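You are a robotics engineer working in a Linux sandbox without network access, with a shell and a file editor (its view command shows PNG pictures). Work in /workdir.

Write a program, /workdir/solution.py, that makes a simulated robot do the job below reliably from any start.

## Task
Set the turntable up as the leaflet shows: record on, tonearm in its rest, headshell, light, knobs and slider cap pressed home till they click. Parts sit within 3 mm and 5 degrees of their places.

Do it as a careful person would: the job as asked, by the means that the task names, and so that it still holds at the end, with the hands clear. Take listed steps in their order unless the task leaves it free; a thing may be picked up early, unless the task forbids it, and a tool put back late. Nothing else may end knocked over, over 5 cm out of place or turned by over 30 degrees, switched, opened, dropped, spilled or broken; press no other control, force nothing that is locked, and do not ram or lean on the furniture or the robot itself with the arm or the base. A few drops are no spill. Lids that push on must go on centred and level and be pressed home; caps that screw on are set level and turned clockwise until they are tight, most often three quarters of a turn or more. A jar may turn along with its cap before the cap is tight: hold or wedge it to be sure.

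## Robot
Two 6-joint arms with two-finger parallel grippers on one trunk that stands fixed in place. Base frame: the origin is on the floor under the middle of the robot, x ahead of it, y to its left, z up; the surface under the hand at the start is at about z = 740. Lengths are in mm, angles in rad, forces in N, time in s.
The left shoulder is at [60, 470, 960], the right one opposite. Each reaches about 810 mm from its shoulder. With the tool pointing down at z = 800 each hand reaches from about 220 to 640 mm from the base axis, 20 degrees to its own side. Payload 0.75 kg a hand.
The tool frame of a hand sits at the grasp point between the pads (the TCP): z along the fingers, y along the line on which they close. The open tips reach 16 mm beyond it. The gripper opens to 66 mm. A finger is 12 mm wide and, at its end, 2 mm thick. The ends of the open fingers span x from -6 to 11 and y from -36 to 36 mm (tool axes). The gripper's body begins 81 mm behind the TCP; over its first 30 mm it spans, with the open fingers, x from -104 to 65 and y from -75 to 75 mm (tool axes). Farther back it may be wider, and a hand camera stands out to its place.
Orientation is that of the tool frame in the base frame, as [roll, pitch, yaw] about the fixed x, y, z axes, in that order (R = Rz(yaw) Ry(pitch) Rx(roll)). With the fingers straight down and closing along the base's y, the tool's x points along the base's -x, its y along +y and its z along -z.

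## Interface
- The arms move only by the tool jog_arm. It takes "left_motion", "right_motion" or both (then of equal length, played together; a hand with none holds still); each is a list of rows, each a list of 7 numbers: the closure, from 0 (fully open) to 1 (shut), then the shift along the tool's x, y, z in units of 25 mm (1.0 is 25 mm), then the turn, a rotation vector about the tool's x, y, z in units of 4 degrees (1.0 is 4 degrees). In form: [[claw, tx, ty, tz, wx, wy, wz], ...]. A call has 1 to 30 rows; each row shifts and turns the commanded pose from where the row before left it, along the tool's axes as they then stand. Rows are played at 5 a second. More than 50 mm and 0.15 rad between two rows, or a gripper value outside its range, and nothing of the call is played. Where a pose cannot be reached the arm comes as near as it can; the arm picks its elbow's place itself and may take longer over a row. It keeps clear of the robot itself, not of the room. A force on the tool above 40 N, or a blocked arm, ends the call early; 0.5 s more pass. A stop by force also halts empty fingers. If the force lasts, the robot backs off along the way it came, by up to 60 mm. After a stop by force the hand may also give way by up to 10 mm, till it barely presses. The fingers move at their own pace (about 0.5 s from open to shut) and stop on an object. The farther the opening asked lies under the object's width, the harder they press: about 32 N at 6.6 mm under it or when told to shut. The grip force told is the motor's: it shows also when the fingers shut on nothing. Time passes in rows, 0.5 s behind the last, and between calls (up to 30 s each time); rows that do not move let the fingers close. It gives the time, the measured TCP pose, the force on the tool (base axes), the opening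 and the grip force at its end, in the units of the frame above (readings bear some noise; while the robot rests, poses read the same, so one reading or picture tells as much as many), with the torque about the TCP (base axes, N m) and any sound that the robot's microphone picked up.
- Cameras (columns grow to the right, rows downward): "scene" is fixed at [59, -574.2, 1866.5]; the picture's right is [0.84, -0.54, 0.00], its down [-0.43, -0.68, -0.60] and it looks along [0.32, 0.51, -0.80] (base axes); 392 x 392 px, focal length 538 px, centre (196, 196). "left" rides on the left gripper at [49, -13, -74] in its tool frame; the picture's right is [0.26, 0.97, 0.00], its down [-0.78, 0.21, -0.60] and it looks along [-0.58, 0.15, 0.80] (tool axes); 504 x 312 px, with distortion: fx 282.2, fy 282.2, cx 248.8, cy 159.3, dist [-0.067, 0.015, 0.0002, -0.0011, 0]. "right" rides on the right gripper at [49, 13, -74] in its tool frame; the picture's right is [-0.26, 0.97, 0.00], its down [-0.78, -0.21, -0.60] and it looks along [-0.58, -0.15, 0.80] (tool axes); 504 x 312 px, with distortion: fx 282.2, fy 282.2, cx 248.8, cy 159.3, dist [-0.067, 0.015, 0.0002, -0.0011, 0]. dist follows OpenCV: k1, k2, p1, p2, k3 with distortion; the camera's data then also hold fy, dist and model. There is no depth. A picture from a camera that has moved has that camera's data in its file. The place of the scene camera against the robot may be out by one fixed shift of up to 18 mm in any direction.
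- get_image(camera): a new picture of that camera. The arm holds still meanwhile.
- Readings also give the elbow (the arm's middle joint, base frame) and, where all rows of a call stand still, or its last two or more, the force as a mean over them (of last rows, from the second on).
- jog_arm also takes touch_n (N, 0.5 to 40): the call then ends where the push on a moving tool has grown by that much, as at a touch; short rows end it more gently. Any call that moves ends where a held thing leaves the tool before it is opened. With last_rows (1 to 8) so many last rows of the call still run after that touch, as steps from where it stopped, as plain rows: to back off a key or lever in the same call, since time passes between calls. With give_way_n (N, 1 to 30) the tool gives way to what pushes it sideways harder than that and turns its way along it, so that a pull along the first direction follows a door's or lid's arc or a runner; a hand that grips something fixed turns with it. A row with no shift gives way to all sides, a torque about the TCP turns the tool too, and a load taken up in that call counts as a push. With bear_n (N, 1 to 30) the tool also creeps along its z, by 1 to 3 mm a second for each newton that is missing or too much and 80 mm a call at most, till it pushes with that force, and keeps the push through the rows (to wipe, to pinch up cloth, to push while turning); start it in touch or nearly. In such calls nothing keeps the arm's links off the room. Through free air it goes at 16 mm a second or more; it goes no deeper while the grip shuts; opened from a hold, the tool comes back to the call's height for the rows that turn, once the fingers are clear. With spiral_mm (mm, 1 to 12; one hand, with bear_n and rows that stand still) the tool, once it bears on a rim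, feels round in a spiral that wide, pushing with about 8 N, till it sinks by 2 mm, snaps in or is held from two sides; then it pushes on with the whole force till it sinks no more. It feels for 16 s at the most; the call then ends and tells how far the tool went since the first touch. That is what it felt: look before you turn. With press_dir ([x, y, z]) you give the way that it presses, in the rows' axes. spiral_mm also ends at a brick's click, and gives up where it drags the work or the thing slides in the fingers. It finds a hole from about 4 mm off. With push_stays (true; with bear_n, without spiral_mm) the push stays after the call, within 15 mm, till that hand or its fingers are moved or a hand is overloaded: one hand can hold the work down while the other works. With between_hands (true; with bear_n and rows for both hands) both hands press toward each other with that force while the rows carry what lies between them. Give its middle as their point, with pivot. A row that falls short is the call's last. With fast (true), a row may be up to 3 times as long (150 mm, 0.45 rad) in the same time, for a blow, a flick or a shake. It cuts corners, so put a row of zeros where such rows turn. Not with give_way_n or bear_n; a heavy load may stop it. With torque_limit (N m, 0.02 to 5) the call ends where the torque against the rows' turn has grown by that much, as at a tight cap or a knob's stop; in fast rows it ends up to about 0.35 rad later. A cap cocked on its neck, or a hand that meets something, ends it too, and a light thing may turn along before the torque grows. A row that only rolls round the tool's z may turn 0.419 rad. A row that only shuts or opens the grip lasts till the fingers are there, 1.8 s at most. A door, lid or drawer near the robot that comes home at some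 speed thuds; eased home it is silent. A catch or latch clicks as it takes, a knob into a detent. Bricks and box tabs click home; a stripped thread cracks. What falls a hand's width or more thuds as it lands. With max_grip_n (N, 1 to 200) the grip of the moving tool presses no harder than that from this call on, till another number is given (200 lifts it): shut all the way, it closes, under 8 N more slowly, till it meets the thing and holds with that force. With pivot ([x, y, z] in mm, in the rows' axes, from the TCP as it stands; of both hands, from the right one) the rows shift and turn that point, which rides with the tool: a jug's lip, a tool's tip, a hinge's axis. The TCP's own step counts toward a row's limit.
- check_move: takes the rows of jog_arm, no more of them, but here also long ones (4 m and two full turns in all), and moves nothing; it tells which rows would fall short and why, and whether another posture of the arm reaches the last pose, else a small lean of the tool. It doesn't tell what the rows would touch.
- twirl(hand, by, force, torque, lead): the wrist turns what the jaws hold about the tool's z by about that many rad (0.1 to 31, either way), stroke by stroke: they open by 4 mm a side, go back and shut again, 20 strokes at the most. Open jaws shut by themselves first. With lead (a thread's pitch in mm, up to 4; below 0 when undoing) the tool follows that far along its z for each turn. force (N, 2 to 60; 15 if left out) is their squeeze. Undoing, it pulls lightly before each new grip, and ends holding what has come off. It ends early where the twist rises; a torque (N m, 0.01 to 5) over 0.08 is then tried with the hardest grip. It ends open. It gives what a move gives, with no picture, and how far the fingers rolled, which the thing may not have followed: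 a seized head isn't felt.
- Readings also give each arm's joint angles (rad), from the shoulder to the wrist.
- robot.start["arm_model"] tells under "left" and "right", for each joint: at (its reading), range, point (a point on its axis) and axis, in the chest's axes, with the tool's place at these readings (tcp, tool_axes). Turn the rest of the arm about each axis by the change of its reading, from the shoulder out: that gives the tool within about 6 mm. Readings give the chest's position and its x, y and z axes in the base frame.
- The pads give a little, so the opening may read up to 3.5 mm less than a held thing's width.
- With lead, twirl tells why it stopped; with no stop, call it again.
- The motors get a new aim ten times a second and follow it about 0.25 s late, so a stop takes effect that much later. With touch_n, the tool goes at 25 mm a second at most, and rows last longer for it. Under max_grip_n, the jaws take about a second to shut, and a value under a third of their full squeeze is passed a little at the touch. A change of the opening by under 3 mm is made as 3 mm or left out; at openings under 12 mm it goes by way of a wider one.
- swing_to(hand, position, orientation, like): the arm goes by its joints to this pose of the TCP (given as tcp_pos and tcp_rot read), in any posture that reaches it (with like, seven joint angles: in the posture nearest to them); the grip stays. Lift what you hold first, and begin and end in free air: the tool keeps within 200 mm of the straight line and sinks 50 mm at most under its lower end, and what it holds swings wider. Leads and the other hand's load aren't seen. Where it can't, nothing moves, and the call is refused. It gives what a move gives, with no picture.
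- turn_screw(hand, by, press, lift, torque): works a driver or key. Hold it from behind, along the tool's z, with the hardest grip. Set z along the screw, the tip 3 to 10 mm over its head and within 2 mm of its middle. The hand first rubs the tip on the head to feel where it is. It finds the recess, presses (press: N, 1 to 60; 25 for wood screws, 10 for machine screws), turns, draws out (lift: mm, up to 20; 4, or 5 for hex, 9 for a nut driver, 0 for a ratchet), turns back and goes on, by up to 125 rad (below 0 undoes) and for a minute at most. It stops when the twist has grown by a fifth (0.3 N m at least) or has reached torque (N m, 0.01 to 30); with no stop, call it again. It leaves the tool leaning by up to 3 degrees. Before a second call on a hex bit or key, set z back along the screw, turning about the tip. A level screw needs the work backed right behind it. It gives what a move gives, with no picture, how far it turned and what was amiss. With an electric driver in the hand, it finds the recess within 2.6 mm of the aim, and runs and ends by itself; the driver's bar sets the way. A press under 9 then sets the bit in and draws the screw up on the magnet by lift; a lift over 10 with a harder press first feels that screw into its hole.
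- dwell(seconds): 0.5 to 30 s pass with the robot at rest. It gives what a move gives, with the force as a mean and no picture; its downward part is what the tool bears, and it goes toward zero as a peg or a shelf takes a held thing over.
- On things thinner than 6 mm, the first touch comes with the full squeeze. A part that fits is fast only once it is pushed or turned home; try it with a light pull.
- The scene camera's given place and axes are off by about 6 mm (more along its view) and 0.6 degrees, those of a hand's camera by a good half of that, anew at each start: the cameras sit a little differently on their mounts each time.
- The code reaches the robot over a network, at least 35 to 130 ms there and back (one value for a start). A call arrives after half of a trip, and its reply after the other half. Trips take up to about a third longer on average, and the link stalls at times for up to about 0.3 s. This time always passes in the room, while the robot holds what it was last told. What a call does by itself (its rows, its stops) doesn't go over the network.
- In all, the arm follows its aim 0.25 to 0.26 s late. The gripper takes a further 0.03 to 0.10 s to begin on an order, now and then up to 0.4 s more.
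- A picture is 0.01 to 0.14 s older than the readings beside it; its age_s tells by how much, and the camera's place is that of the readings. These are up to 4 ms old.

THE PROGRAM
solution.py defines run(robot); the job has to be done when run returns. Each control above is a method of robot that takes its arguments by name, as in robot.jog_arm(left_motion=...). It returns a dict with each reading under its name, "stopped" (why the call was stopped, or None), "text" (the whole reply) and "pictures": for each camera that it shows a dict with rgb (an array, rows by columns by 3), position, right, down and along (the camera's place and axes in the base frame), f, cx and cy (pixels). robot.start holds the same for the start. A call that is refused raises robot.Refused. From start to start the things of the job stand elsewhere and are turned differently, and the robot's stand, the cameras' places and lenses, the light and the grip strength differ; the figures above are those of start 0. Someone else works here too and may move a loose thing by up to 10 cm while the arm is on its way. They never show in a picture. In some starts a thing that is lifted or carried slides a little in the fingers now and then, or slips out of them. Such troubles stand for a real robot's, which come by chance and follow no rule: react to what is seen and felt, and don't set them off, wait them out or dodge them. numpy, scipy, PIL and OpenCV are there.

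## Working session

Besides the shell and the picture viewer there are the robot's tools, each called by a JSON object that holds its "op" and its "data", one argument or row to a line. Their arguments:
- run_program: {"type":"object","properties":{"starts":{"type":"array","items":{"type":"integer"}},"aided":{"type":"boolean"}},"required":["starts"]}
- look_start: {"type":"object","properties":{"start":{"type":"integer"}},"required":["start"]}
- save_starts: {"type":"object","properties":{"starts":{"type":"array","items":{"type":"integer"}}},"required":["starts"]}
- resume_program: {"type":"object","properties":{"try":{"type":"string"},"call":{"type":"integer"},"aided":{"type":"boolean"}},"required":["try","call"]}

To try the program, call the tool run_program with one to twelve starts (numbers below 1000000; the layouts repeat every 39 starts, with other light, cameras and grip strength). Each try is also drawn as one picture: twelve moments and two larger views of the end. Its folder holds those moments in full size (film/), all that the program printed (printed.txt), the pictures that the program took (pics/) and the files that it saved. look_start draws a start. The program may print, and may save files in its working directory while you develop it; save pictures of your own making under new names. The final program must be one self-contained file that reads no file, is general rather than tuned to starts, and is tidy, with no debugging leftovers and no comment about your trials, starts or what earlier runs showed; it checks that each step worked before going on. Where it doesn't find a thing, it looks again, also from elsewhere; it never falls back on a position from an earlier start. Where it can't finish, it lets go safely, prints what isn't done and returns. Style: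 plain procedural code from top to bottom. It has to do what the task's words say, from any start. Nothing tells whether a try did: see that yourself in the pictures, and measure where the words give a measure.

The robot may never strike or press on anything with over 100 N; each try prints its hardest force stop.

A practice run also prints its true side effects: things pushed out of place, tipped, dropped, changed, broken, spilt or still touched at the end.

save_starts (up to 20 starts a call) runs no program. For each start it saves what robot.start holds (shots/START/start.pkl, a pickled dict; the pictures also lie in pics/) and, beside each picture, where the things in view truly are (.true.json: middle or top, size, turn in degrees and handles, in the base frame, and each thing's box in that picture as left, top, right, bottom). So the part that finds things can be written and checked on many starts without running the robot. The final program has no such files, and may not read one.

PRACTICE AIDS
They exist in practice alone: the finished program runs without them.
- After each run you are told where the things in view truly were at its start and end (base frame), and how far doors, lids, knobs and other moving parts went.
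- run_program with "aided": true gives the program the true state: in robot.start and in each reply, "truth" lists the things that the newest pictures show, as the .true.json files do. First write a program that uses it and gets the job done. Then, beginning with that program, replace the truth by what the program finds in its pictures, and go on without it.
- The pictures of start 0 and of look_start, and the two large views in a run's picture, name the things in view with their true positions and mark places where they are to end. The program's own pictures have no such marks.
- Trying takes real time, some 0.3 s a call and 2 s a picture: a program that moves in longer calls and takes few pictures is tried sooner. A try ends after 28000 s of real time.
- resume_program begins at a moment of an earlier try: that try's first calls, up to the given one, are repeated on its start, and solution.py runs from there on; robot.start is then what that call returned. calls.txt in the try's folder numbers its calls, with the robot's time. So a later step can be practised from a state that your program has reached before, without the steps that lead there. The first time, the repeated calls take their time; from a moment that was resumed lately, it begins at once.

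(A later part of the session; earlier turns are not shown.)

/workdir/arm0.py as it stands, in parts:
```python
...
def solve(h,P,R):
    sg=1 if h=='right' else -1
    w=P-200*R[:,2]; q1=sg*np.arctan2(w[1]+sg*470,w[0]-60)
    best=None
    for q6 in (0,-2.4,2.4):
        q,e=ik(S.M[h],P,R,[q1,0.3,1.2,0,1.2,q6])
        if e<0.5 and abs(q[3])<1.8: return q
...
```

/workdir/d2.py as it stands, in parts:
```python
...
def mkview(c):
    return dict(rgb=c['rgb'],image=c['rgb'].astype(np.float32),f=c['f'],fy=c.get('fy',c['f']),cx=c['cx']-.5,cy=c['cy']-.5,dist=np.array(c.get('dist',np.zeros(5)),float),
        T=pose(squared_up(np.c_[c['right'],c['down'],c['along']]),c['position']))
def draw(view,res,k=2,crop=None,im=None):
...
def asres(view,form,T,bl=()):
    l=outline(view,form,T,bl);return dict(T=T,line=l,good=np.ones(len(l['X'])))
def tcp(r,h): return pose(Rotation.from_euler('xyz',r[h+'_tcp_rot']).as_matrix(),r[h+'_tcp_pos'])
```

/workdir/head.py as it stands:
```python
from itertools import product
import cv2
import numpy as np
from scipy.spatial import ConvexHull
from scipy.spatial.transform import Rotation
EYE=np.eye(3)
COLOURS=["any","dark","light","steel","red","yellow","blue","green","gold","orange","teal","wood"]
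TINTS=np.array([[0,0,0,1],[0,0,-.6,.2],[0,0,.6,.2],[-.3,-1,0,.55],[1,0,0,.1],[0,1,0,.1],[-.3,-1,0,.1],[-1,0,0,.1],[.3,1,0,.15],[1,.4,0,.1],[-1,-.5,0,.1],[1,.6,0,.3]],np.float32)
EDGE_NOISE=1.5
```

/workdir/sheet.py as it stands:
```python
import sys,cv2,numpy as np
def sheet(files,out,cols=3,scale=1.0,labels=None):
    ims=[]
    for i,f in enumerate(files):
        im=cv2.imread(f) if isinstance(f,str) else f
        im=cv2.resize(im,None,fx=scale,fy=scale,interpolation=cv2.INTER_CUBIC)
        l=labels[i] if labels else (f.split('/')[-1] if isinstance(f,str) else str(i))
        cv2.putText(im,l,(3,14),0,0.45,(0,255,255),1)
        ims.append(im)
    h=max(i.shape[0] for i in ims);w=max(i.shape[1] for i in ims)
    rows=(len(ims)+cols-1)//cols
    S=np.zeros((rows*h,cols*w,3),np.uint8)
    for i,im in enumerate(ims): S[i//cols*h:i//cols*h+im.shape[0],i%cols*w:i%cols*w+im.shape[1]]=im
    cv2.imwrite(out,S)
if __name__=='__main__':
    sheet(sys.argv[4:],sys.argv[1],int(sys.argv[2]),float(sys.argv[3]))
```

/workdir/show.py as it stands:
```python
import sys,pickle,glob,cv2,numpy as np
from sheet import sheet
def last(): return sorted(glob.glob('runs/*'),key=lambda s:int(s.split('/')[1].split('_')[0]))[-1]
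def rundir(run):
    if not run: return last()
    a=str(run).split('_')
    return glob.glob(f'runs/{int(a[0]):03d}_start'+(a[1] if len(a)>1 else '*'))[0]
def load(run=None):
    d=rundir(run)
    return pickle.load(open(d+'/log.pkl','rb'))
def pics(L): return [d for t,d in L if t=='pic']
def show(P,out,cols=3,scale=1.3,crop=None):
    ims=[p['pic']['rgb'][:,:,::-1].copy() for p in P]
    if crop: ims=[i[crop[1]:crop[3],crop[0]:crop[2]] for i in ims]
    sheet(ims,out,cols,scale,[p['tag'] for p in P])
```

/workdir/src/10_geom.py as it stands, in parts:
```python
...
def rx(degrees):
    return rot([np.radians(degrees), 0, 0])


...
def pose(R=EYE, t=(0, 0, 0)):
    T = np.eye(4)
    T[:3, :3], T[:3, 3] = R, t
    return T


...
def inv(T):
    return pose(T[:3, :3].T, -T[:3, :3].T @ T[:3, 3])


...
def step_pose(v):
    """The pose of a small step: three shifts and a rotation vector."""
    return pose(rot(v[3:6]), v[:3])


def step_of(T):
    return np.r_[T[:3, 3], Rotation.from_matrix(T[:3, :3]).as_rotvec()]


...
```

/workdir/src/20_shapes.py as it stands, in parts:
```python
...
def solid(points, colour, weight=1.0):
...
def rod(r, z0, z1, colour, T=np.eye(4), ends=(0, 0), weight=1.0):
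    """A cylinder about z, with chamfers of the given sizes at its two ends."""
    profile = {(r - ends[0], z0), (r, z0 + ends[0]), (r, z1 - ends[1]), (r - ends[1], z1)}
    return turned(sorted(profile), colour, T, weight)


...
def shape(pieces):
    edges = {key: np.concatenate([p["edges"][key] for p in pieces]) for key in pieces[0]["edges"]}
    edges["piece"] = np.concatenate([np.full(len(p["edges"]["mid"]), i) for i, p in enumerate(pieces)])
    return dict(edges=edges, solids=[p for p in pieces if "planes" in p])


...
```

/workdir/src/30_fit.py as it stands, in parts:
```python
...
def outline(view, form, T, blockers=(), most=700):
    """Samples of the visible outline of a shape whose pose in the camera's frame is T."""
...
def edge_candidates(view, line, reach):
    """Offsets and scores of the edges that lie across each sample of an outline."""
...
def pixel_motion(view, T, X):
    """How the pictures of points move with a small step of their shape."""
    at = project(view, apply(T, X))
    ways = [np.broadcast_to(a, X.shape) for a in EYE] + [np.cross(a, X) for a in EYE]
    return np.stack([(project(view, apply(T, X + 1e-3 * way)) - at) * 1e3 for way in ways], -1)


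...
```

View /workdir/v/a.png

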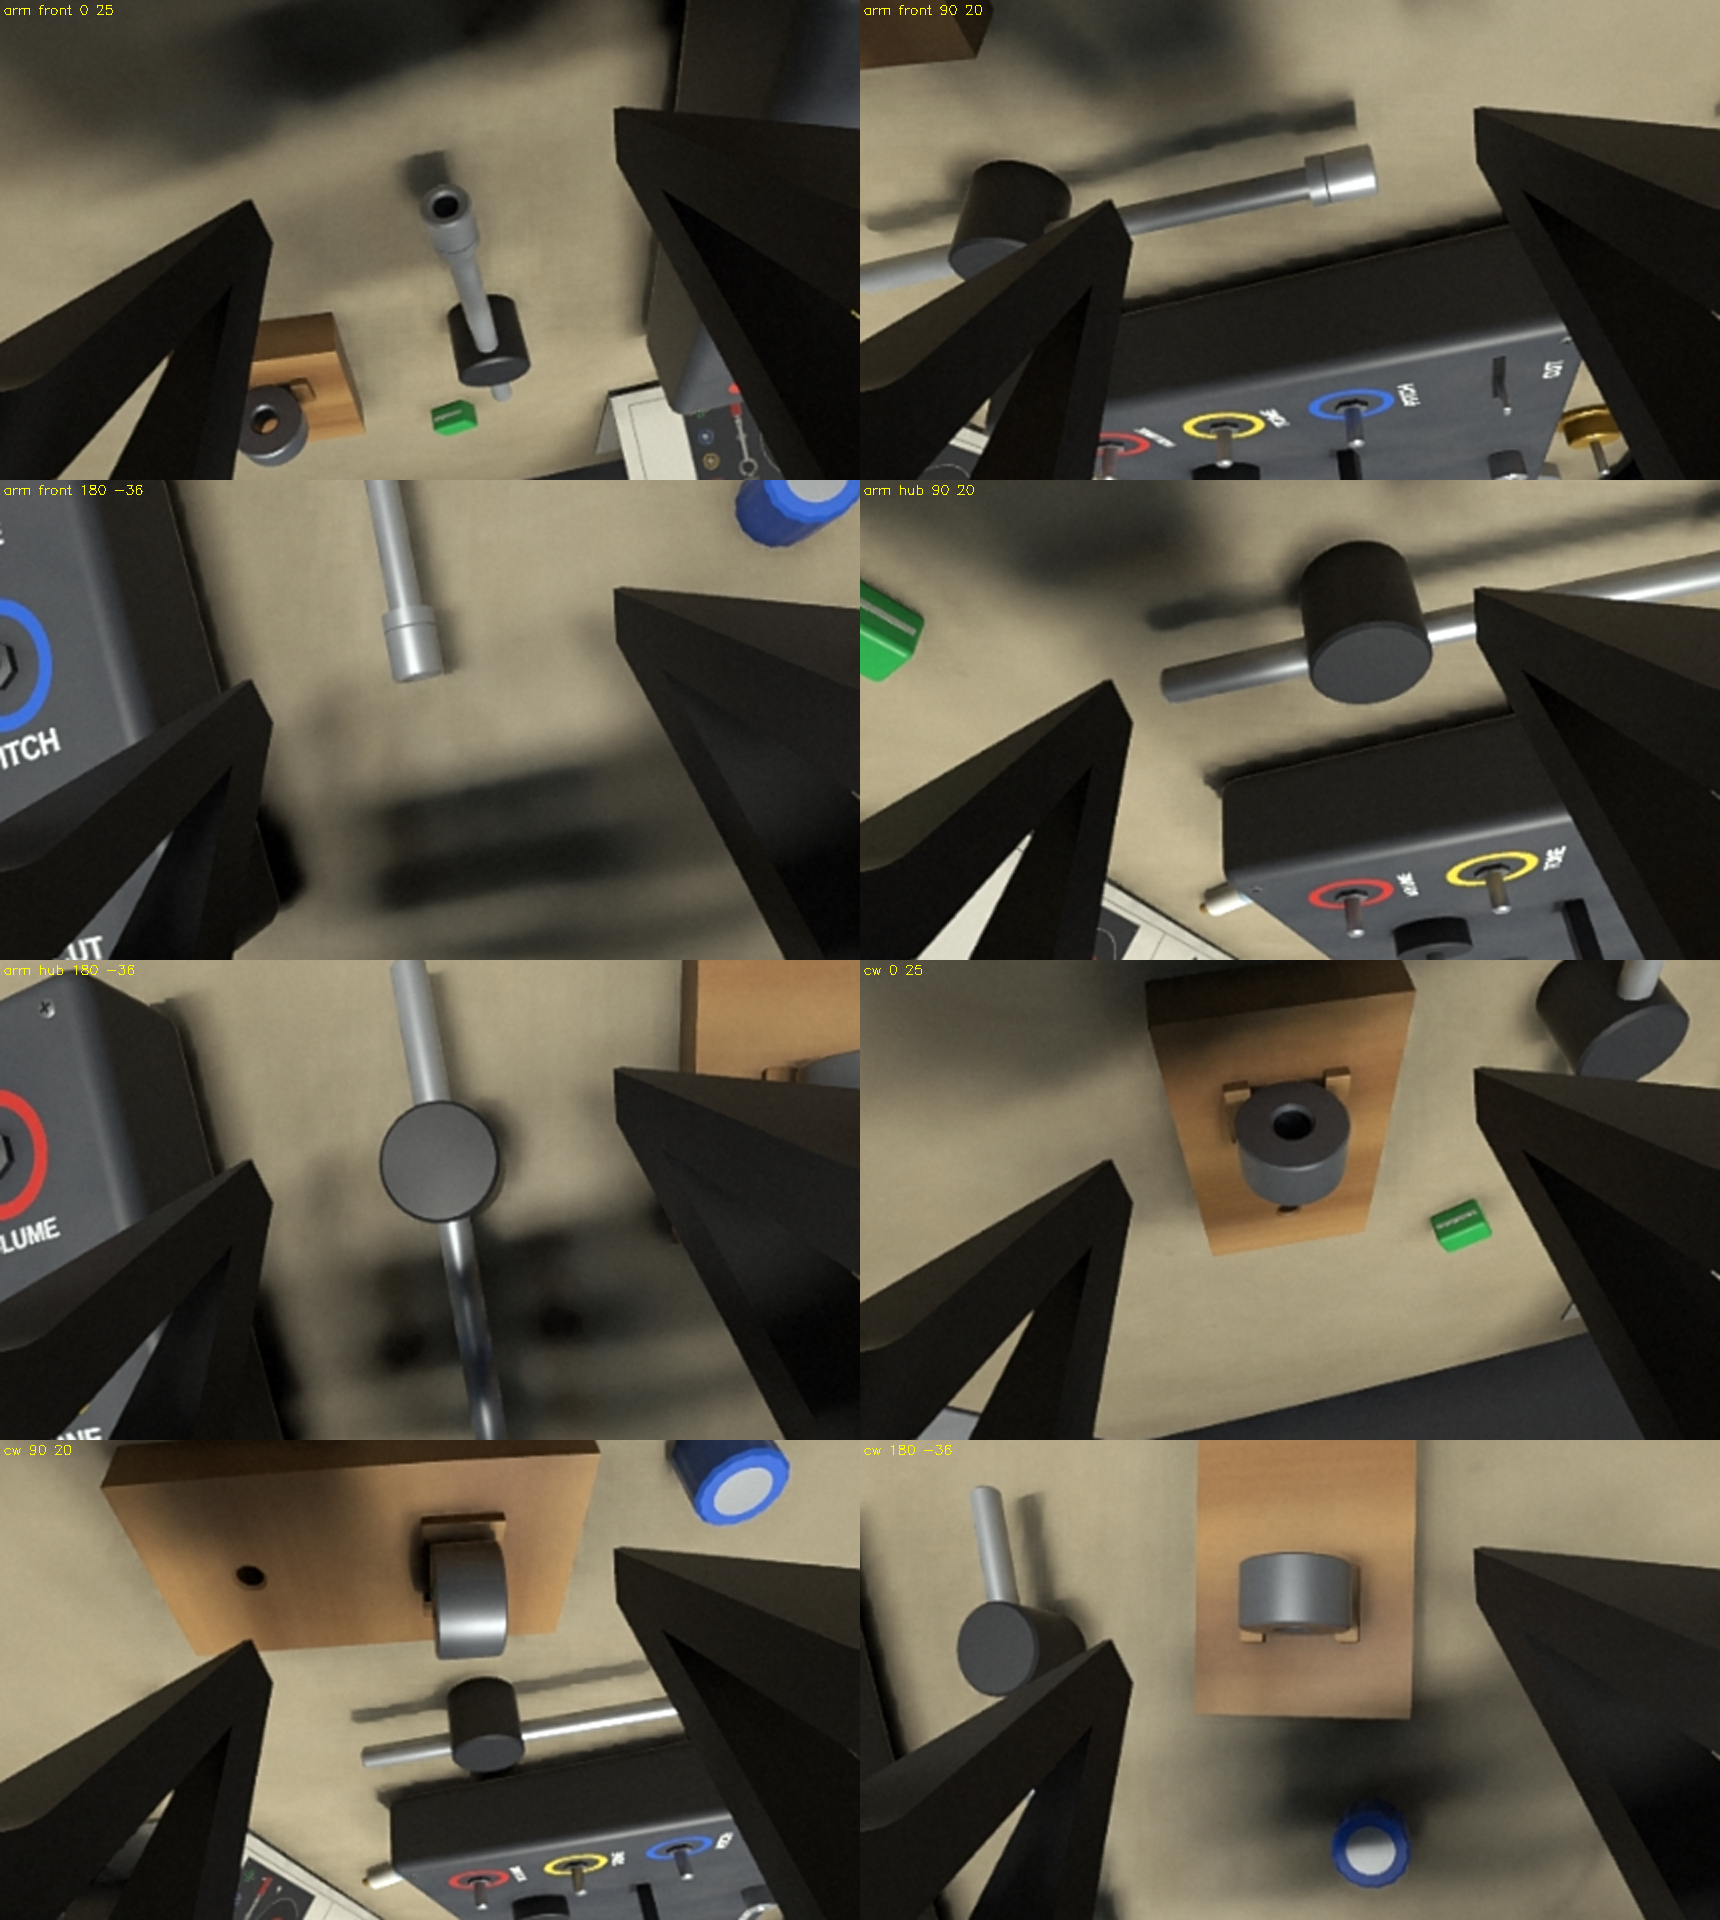

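View /workdir/v/b.png

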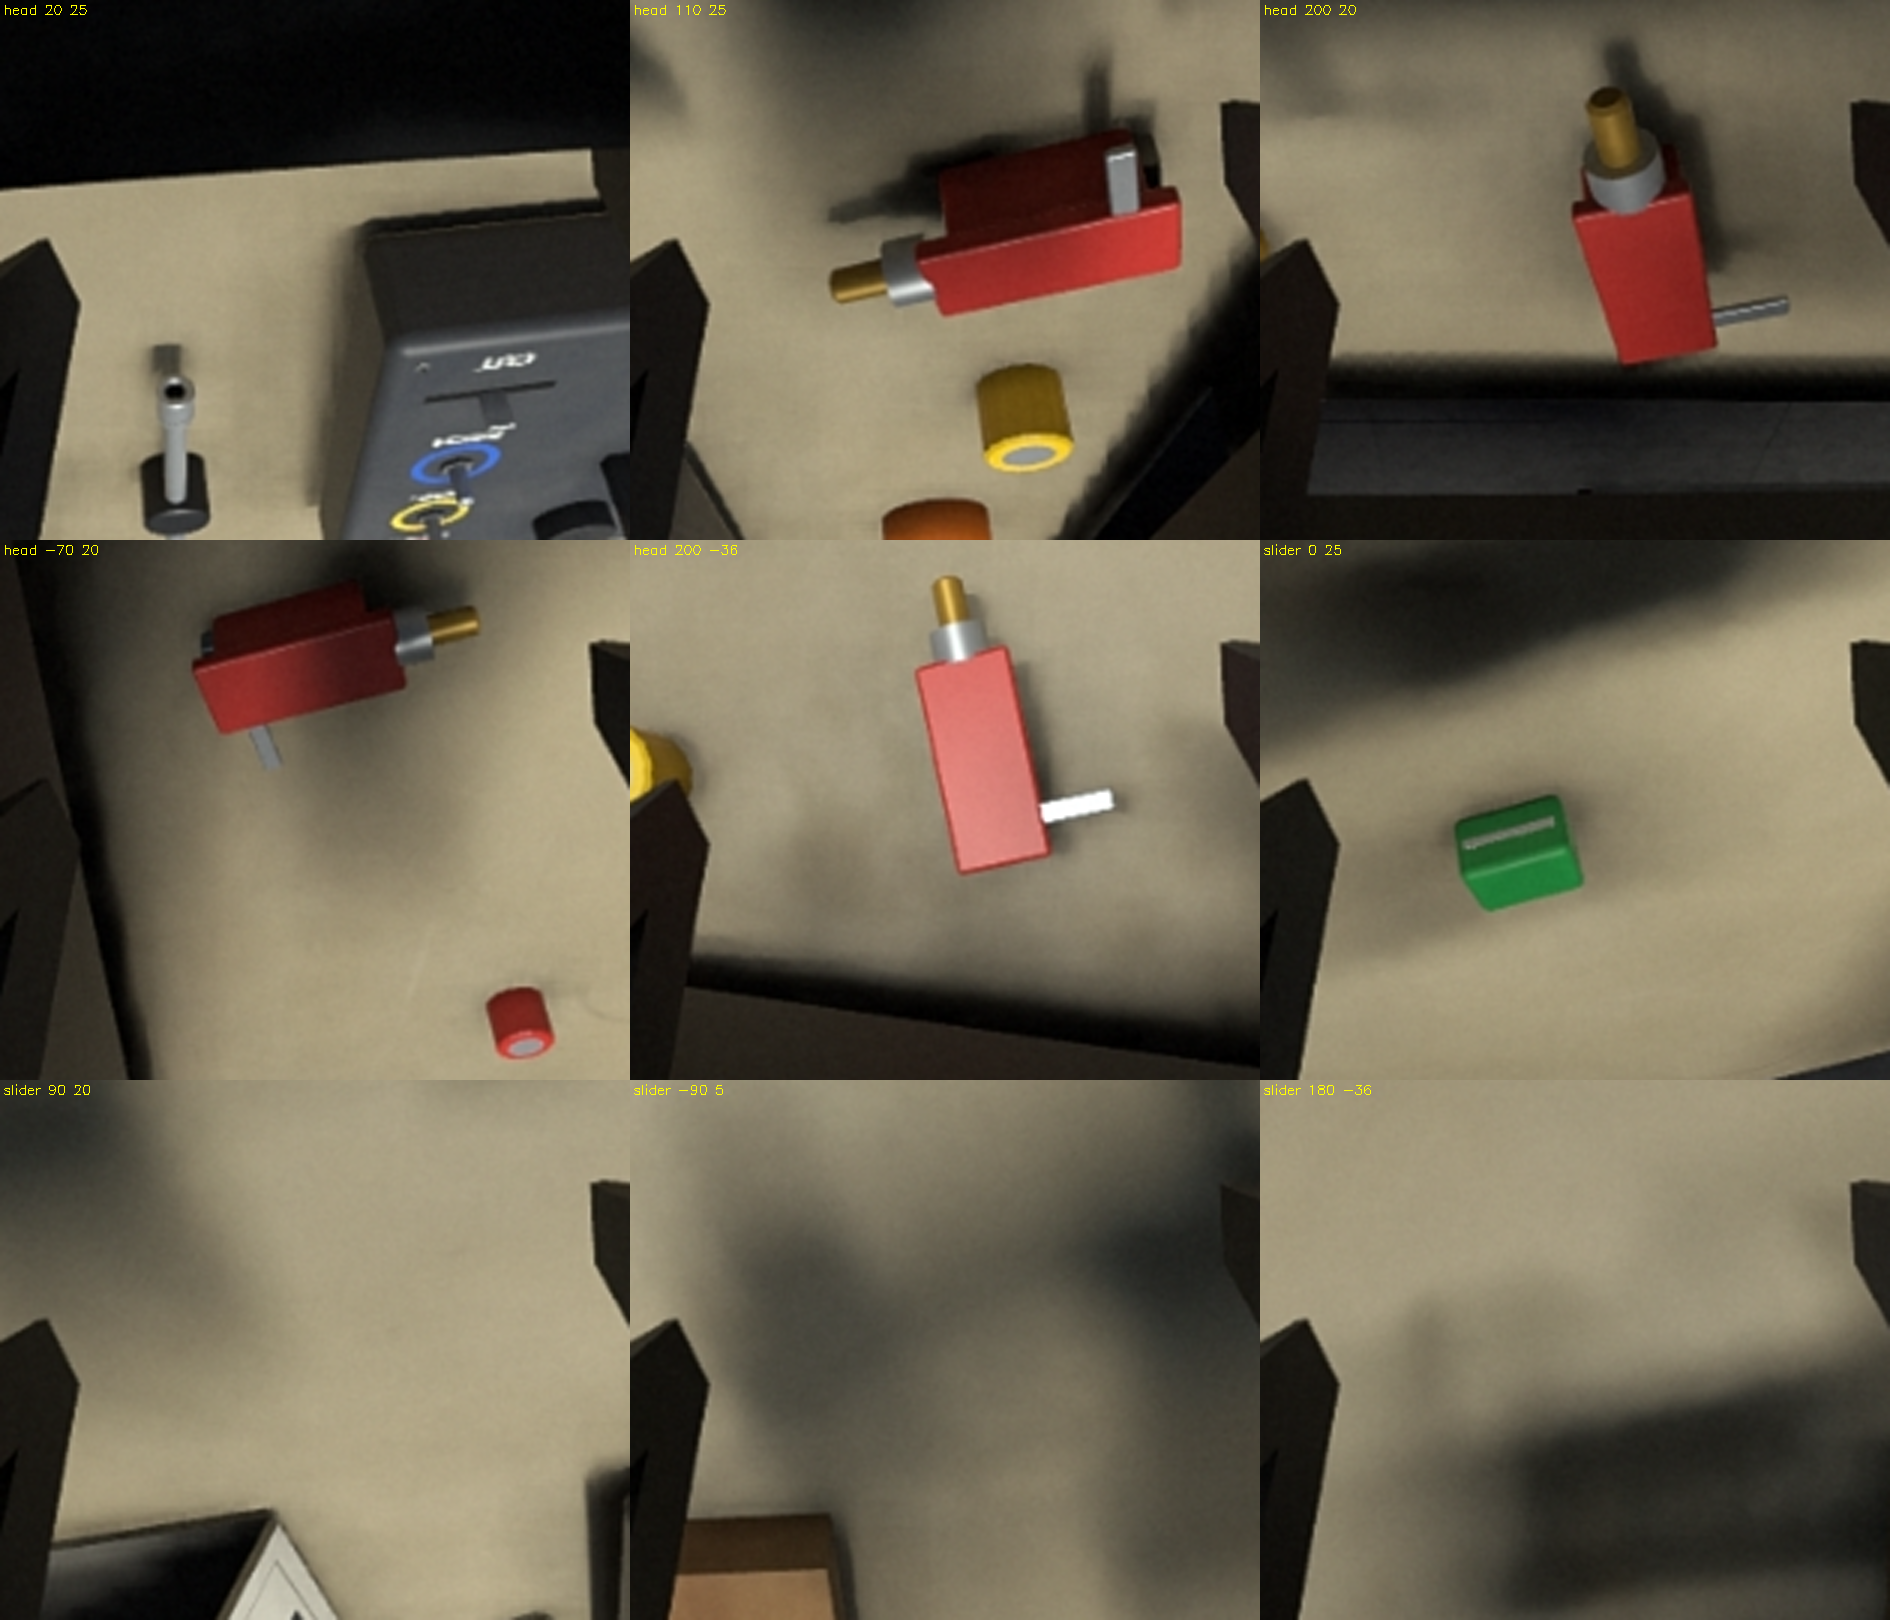

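View /workdir/v/c.png

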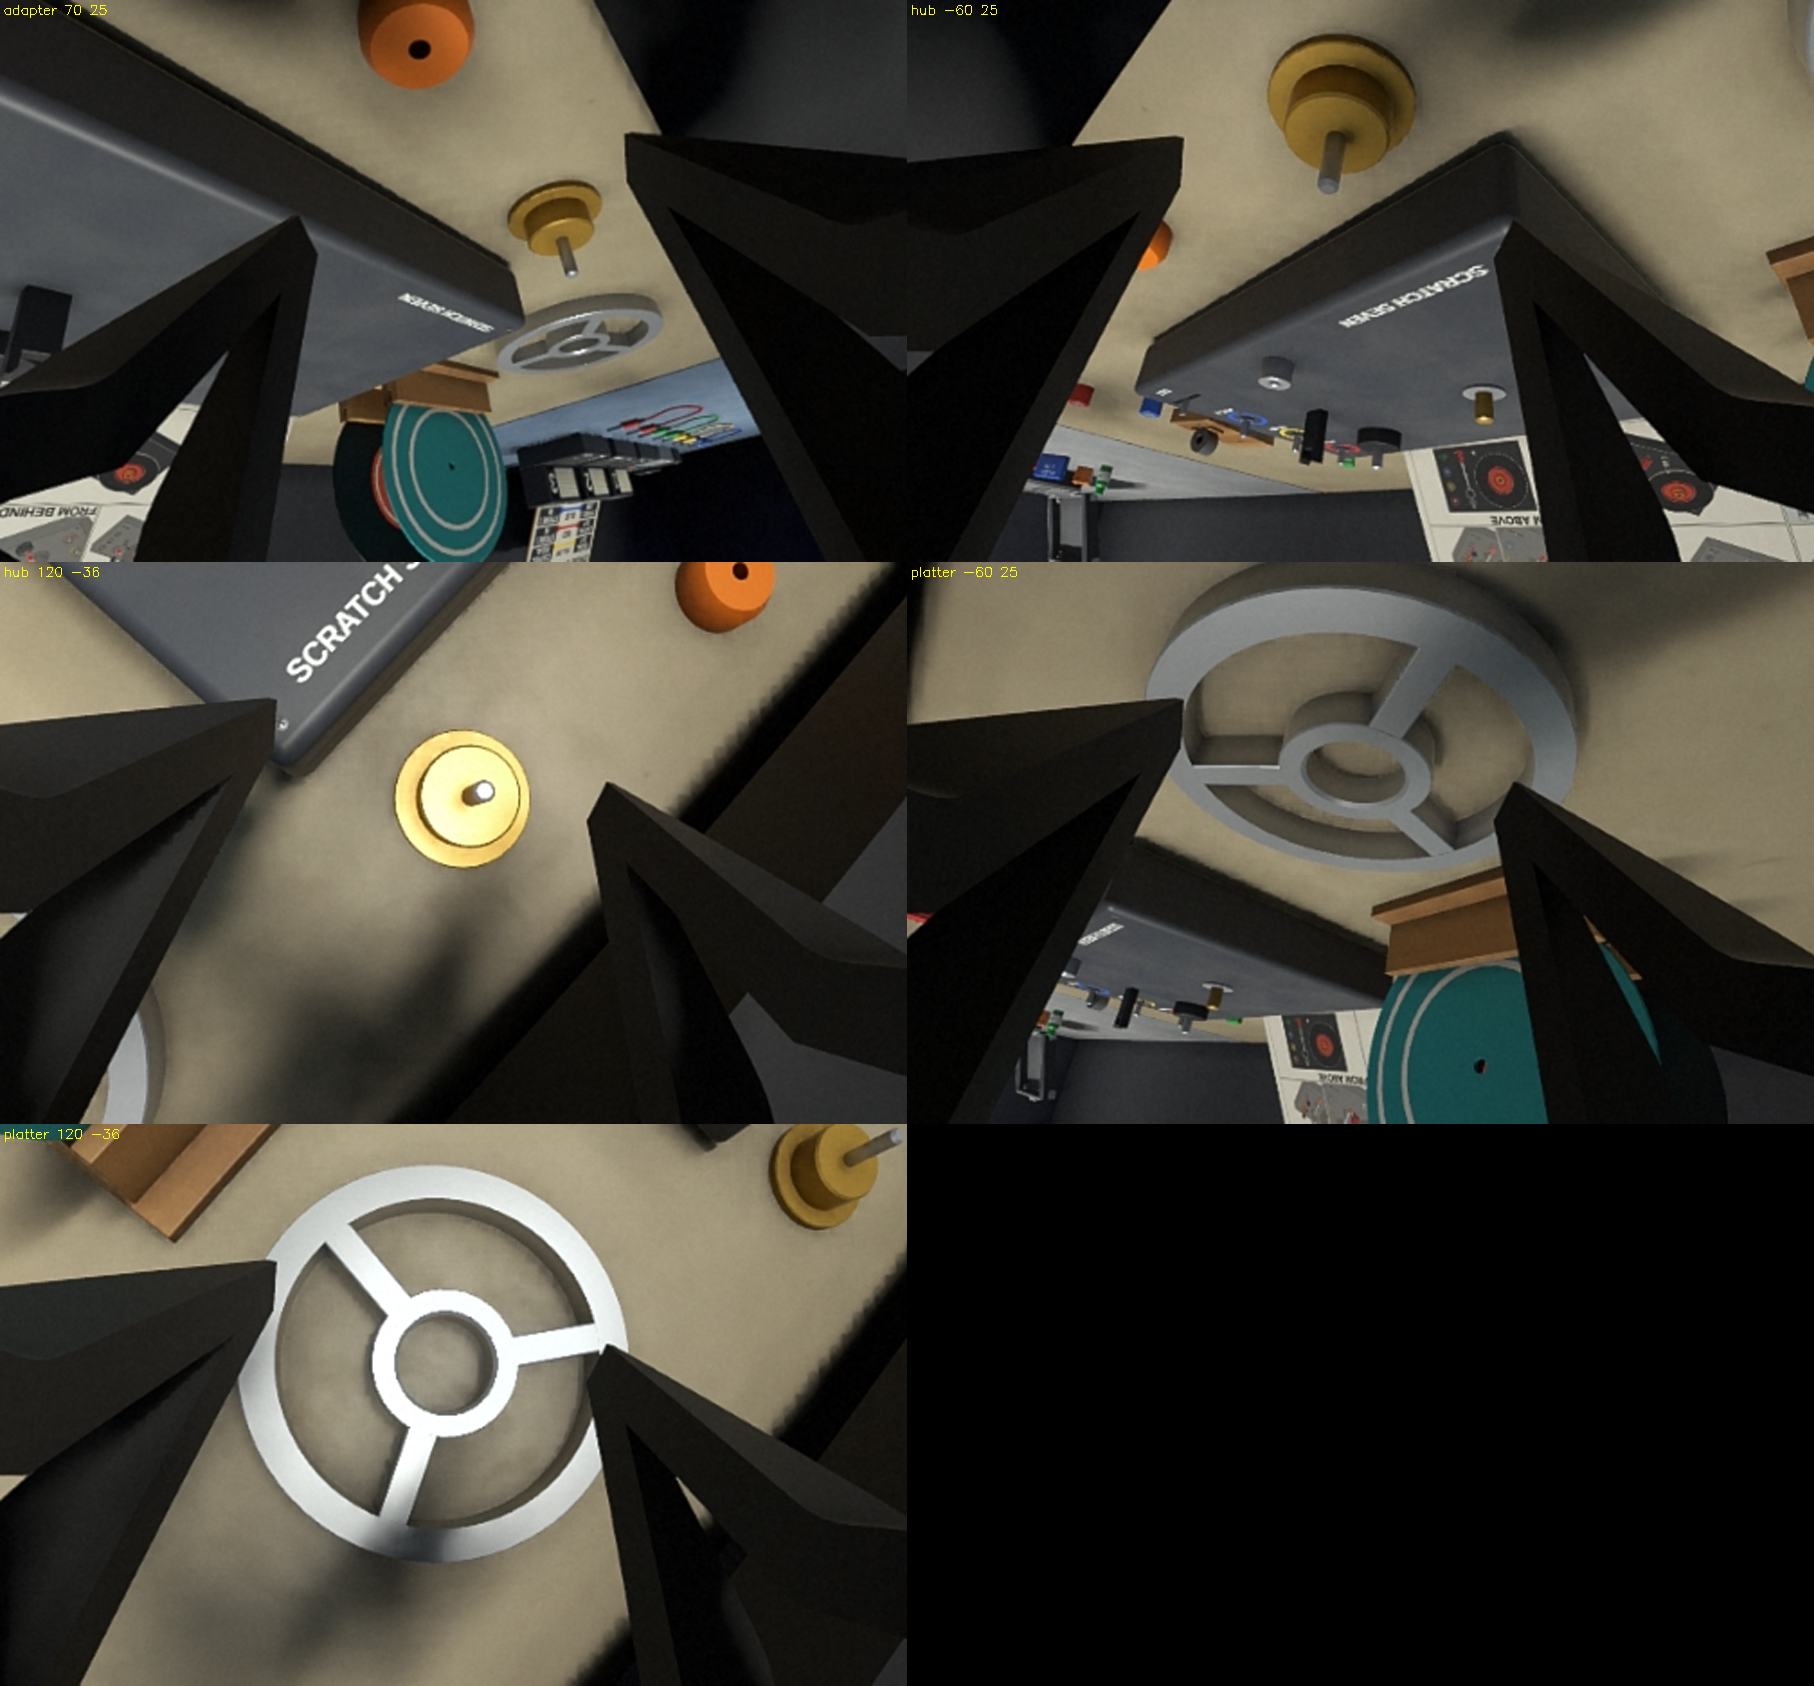

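```bash
cd /workdir && python -c "
from show import *
P=[p for p in pics(load('9_13')) if p['tag'][:3]=='gri']
print([(p['cam'],p['r'][p['cam']+'_gripper_width']) for p in P])
ims=[(255*(p['pic']['rgb'][:,:,::-1]/255.)**.5).astype(np.uint8) for p in P]
sheet([ims[i] for i in (0,2,3,4,5,7)],'v/a.png',2,1.6)
"
```

```text
[('right', 65.9), ('right', 50.0), ('right', 33.1), ('right', 16.9), ('right', 0.0), ('left', 65.9), ('left', 50.0), ('left', 33.1), ('left', 16.9), ('left', 0.0)]
```

View /workdir/v/a.png

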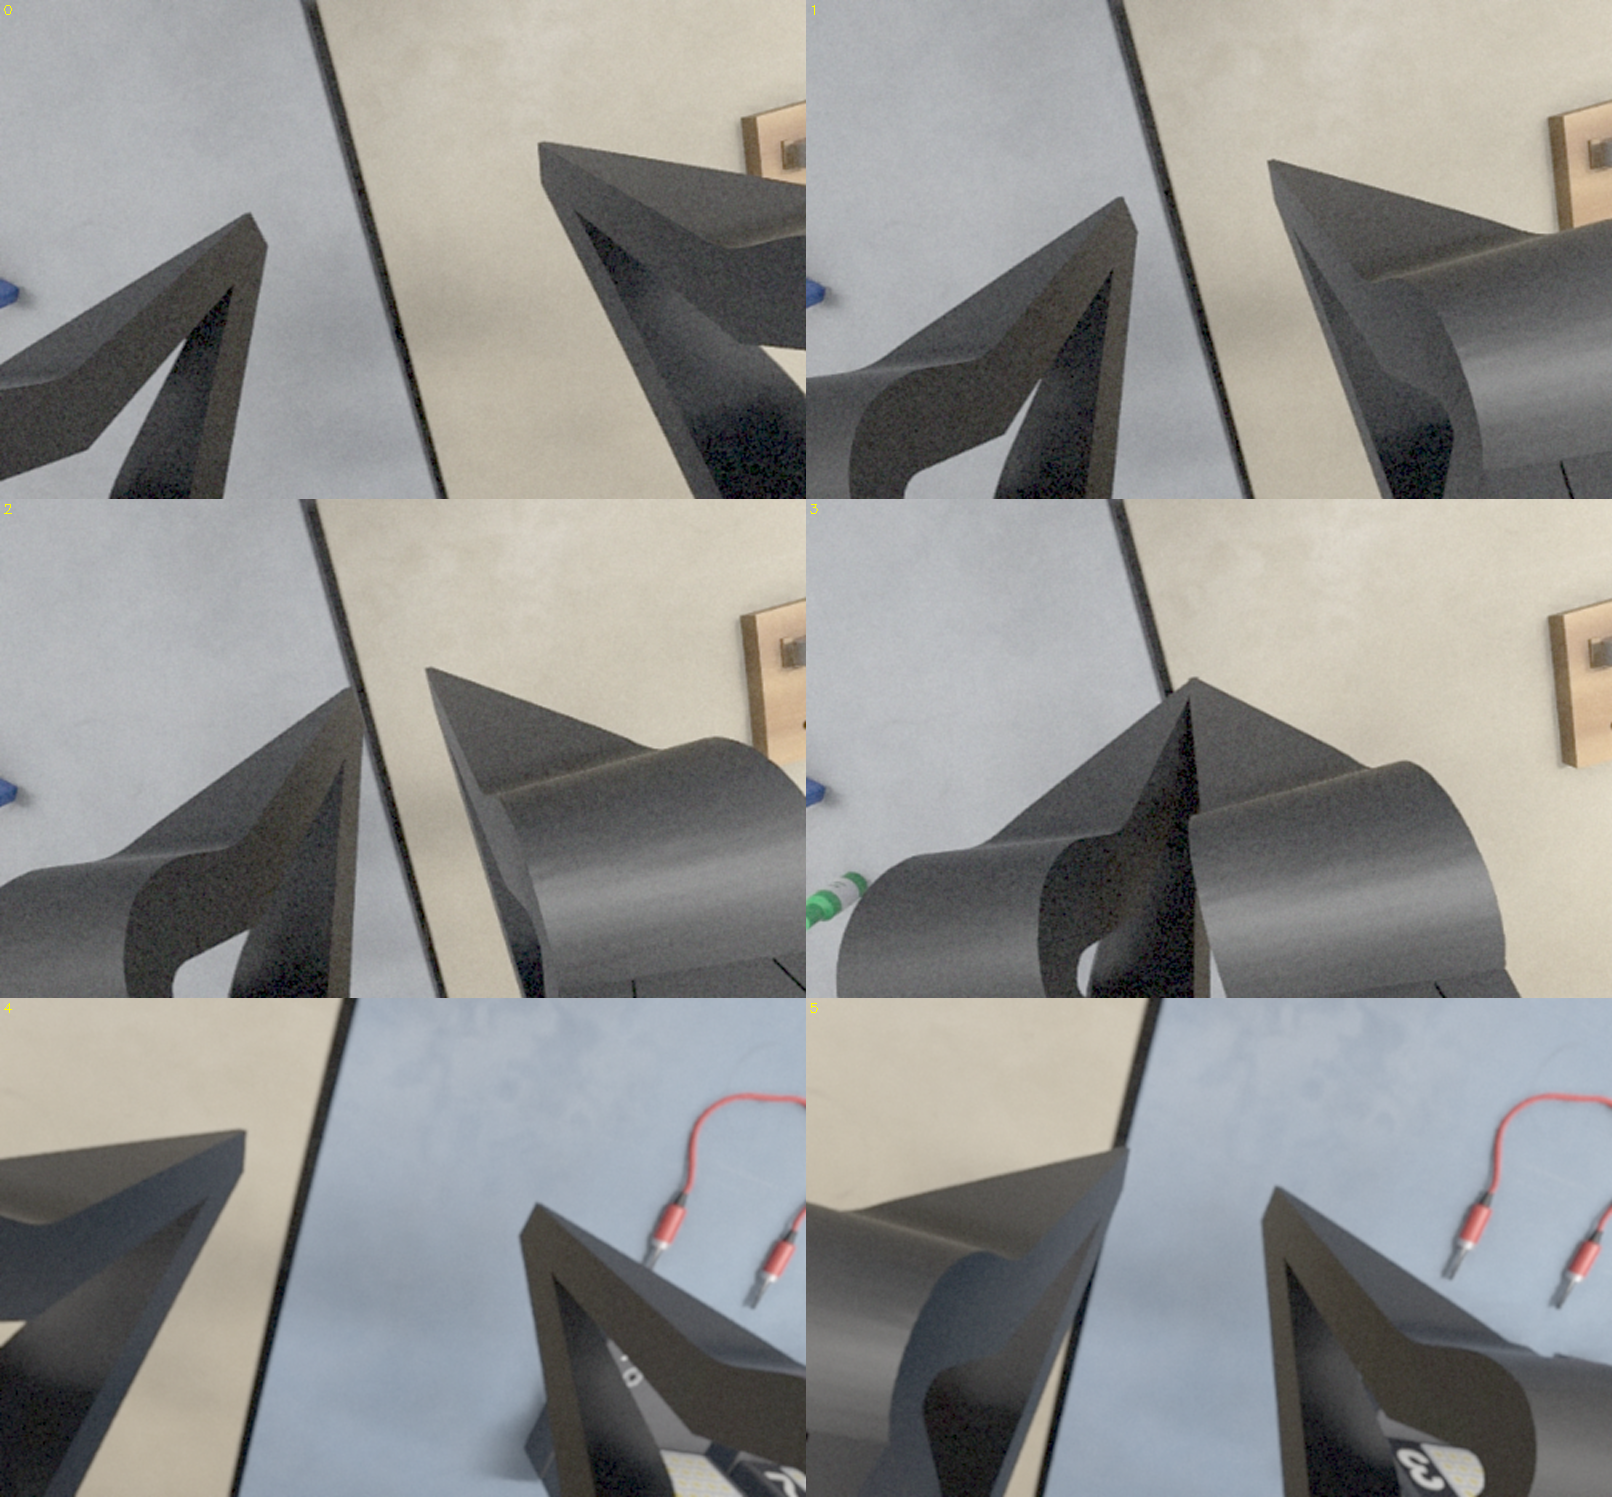

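```bash
cd /workdir && cat > ba.py <<'EOF'
from scipy.spatial import cKDTree
def bundle(build,G,free,views,Ts,blk,widths,psig=(10,10,10,.05,.05,.05),gsig=3.,verbose=True,group=None,args=None,priors=None):
    """views[i] sees build(G,*args[i]) at Ts[group[i]]; priors[g] = pose that psig refers to."""
    rng=np.random.default_rng(0);G={k:v+(rng.uniform(-.003,.003) if k in free else 0) for k,v in G.items()};G0=dict(G);Ts=list(Ts)
    group=list(range(len(views))) if group is None else group;args=args or [()]*len(views);priors=priors or list(Ts)
    gs=np.array([gsig.get(k,3.) if isinstance(gsig,dict) else gsig for k in free])
    for w in widths:
        M={}
        for a in set(args):
            form=build(G,*a);e=form['edges'];D=[]
            key=lambda e:np.c_[e['mid'],e['piece']]
            for k in free:
                e2=build({**G,k:G[k]+1e-5},*a)['edges'];d,j=cKDTree(key(e2)).query(key(e))
                D.append((e2['mid'][j]-e['mid'])/1e-5*(d<1e-3)[:,None])
            M[a]=(form,cKDTree(key(e)),np.array(D).reshape(len(free),len(e['mid']),3))
        data=[]
        for v,g,b,a in zip(views,group,blk,args):
            form,tree,D=M[a];T=Ts[g];l=outline(v,form,T,b)
            if len(l['X'])<10: continue
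            off,sc=edge_candidates(v,l,np.ceil(2.5*w))
            J=np.einsum('ni,nij->nj',l['normal'],pixel_motion(v,T,l['X']))
            data.append((g,l,off,sc,J,np.einsum('nj,knj->nk',J[:,:3],D[:,tree.query(np.c_[l['X'],l['piece']])[1]])))
        n=len(Ts);x=np.zeros(6*n+len(free));x0=np.r_[np.concatenate([step_of(inv(p)@T) for p,T in zip(priors,Ts)]),[G[k]-G0[k] for k in free]]
        P=1/np.r_[np.tile(psig,n),gs]**2
        for it in range(6):
            H=np.diag(P);rhs=-P*(x+x0);res=[]
            for g,l,off,sc,J,K in data:
                ix=np.r_[6*g:6*g+6,6*n:len(x)];A=np.c_[J,K];miss=off-(A@x[ix])[:,None];ww=w*(1 if it<3 else .75)
                li=sc**2*np.exp(-.5*(miss/ww)**2);b=li.argmax(1);r=np.arange(len(b));wt=li[r,b]/(li[r,b]+.06)/ww**2;m=miss[r,b]
                H[np.ix_(ix,ix)]+=(A.T*wt)@A;rhs[ix]+=(A.T*wt)@m;res.append(((wt*m*m).sum(),wt.sum(),len(wt)/ww**2))
            x+=np.linalg.solve(H,rhs)
        for k,d in zip(free,x[6*n:]): G[k]+=d
        Ts=[T@step_pose(x[6*i:6*i+6]) for i,T in enumerate(Ts)];res=np.sum(res,0)
        if verbose: print(w,'rms',np.sqrt(res[0]/res[1]).round(3),'w',(res[1]/res[2]).round(3),'max dg',np.abs(np.r_[x[6*n:],0]).max().round(2))
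    print({k:round(float(G[k]),2) for k in G});print('sig',{k:round(float(s),2) for k,s in zip(free,np.sqrt(np.diag(np.linalg.inv(H)))[6*n:]) if s>.1})
    return G,Ts
EOF
cat > an7.py <<'EOF'
exec(open('d2.py').read()+open('ba.py').read())
V=[];grp=[];Ts=[];A=[]
for run in ('9_13','9_19','9_23'):
    for h in ('right','left'):
        P=[p for p in pics(load(run)) if p['tag'][:3]=='gri' and p['cam']==h]
        for p in P:
            V.append(mkview(p['pic']));grp.append(len(Ts));A.append((round(p['r'][h+'_gripper_width'],1),))
        Ts.append(inv(V[-1]['T'])@tcp(p['r'],h))
F={'t0':-4,'t1':6,'ti':0,'to':2,'b0':-18,'b1':20,'bi':4,'bo':20,'bi0':4,'cx':15,'cz':-52,'cr':10,'c0':5,'c1':24}
def fing(G,w):
    g=type('g',(),G);P=[]
    for s in(-1,1):
        X=np.array([(g.t0,g.ti,16),(g.t1,g.ti,16),(g.t0,g.to,16),(g.t1,g.to,16),(g.b0,g.bi,-45),(g.b1,g.bi,-45),(g.b0,g.bo,-45),(g.b1,g.bo,-45)],float)
        X[:,1]=s*(X[:,1]+w/2);P.append(solid(X,'dark'))
        P.append(rod(g.cr,*sorted([s*(g.c0+w/2),s*(g.c1+w/2)]),'dark',pose(rx(-90),(g.cx,0,g.cz))))
    return shape(P)
if __name__=='__main__':
    print(A,[inv(T)[:3,3] for T in Ts])
    ims=[draw(V[i],asres(V[i],fing(F,*A[i]),Ts[grp[i]]),k=1.5) for i in (0,2,4,5,7,9)]
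    sheet(ims,'v/a.png',3,1)
EOF
python an7.py
```

```text
[(65.9,), (50.0,), (33.1,), (16.9,), (0.0,), (65.9,), (50.0,), (33.1,), (16.9,), (0.0,), (66.0,), (50.0,), (33.0,), (17.1,), (0.0,), (66.0,), (50.0,), (33.0,), (15.9,), (0.0,), (66.0,), (50.0,), (33.0,), (15.9,), (0.0,), (66.0,), (50.0,), (33.0,), (15.9,), (0.0,)] [array([ 48.09,  12.58, -74.59]), array([ 47.98, -12.55, -74.39]), array([ 48.73,  13.59, -74.35]), array([ 49.12, -12.27, -74.15]), array([ 48.89,  13.75, -74.46]), array([ 49.21, -12.66, -74.4 ])]
```

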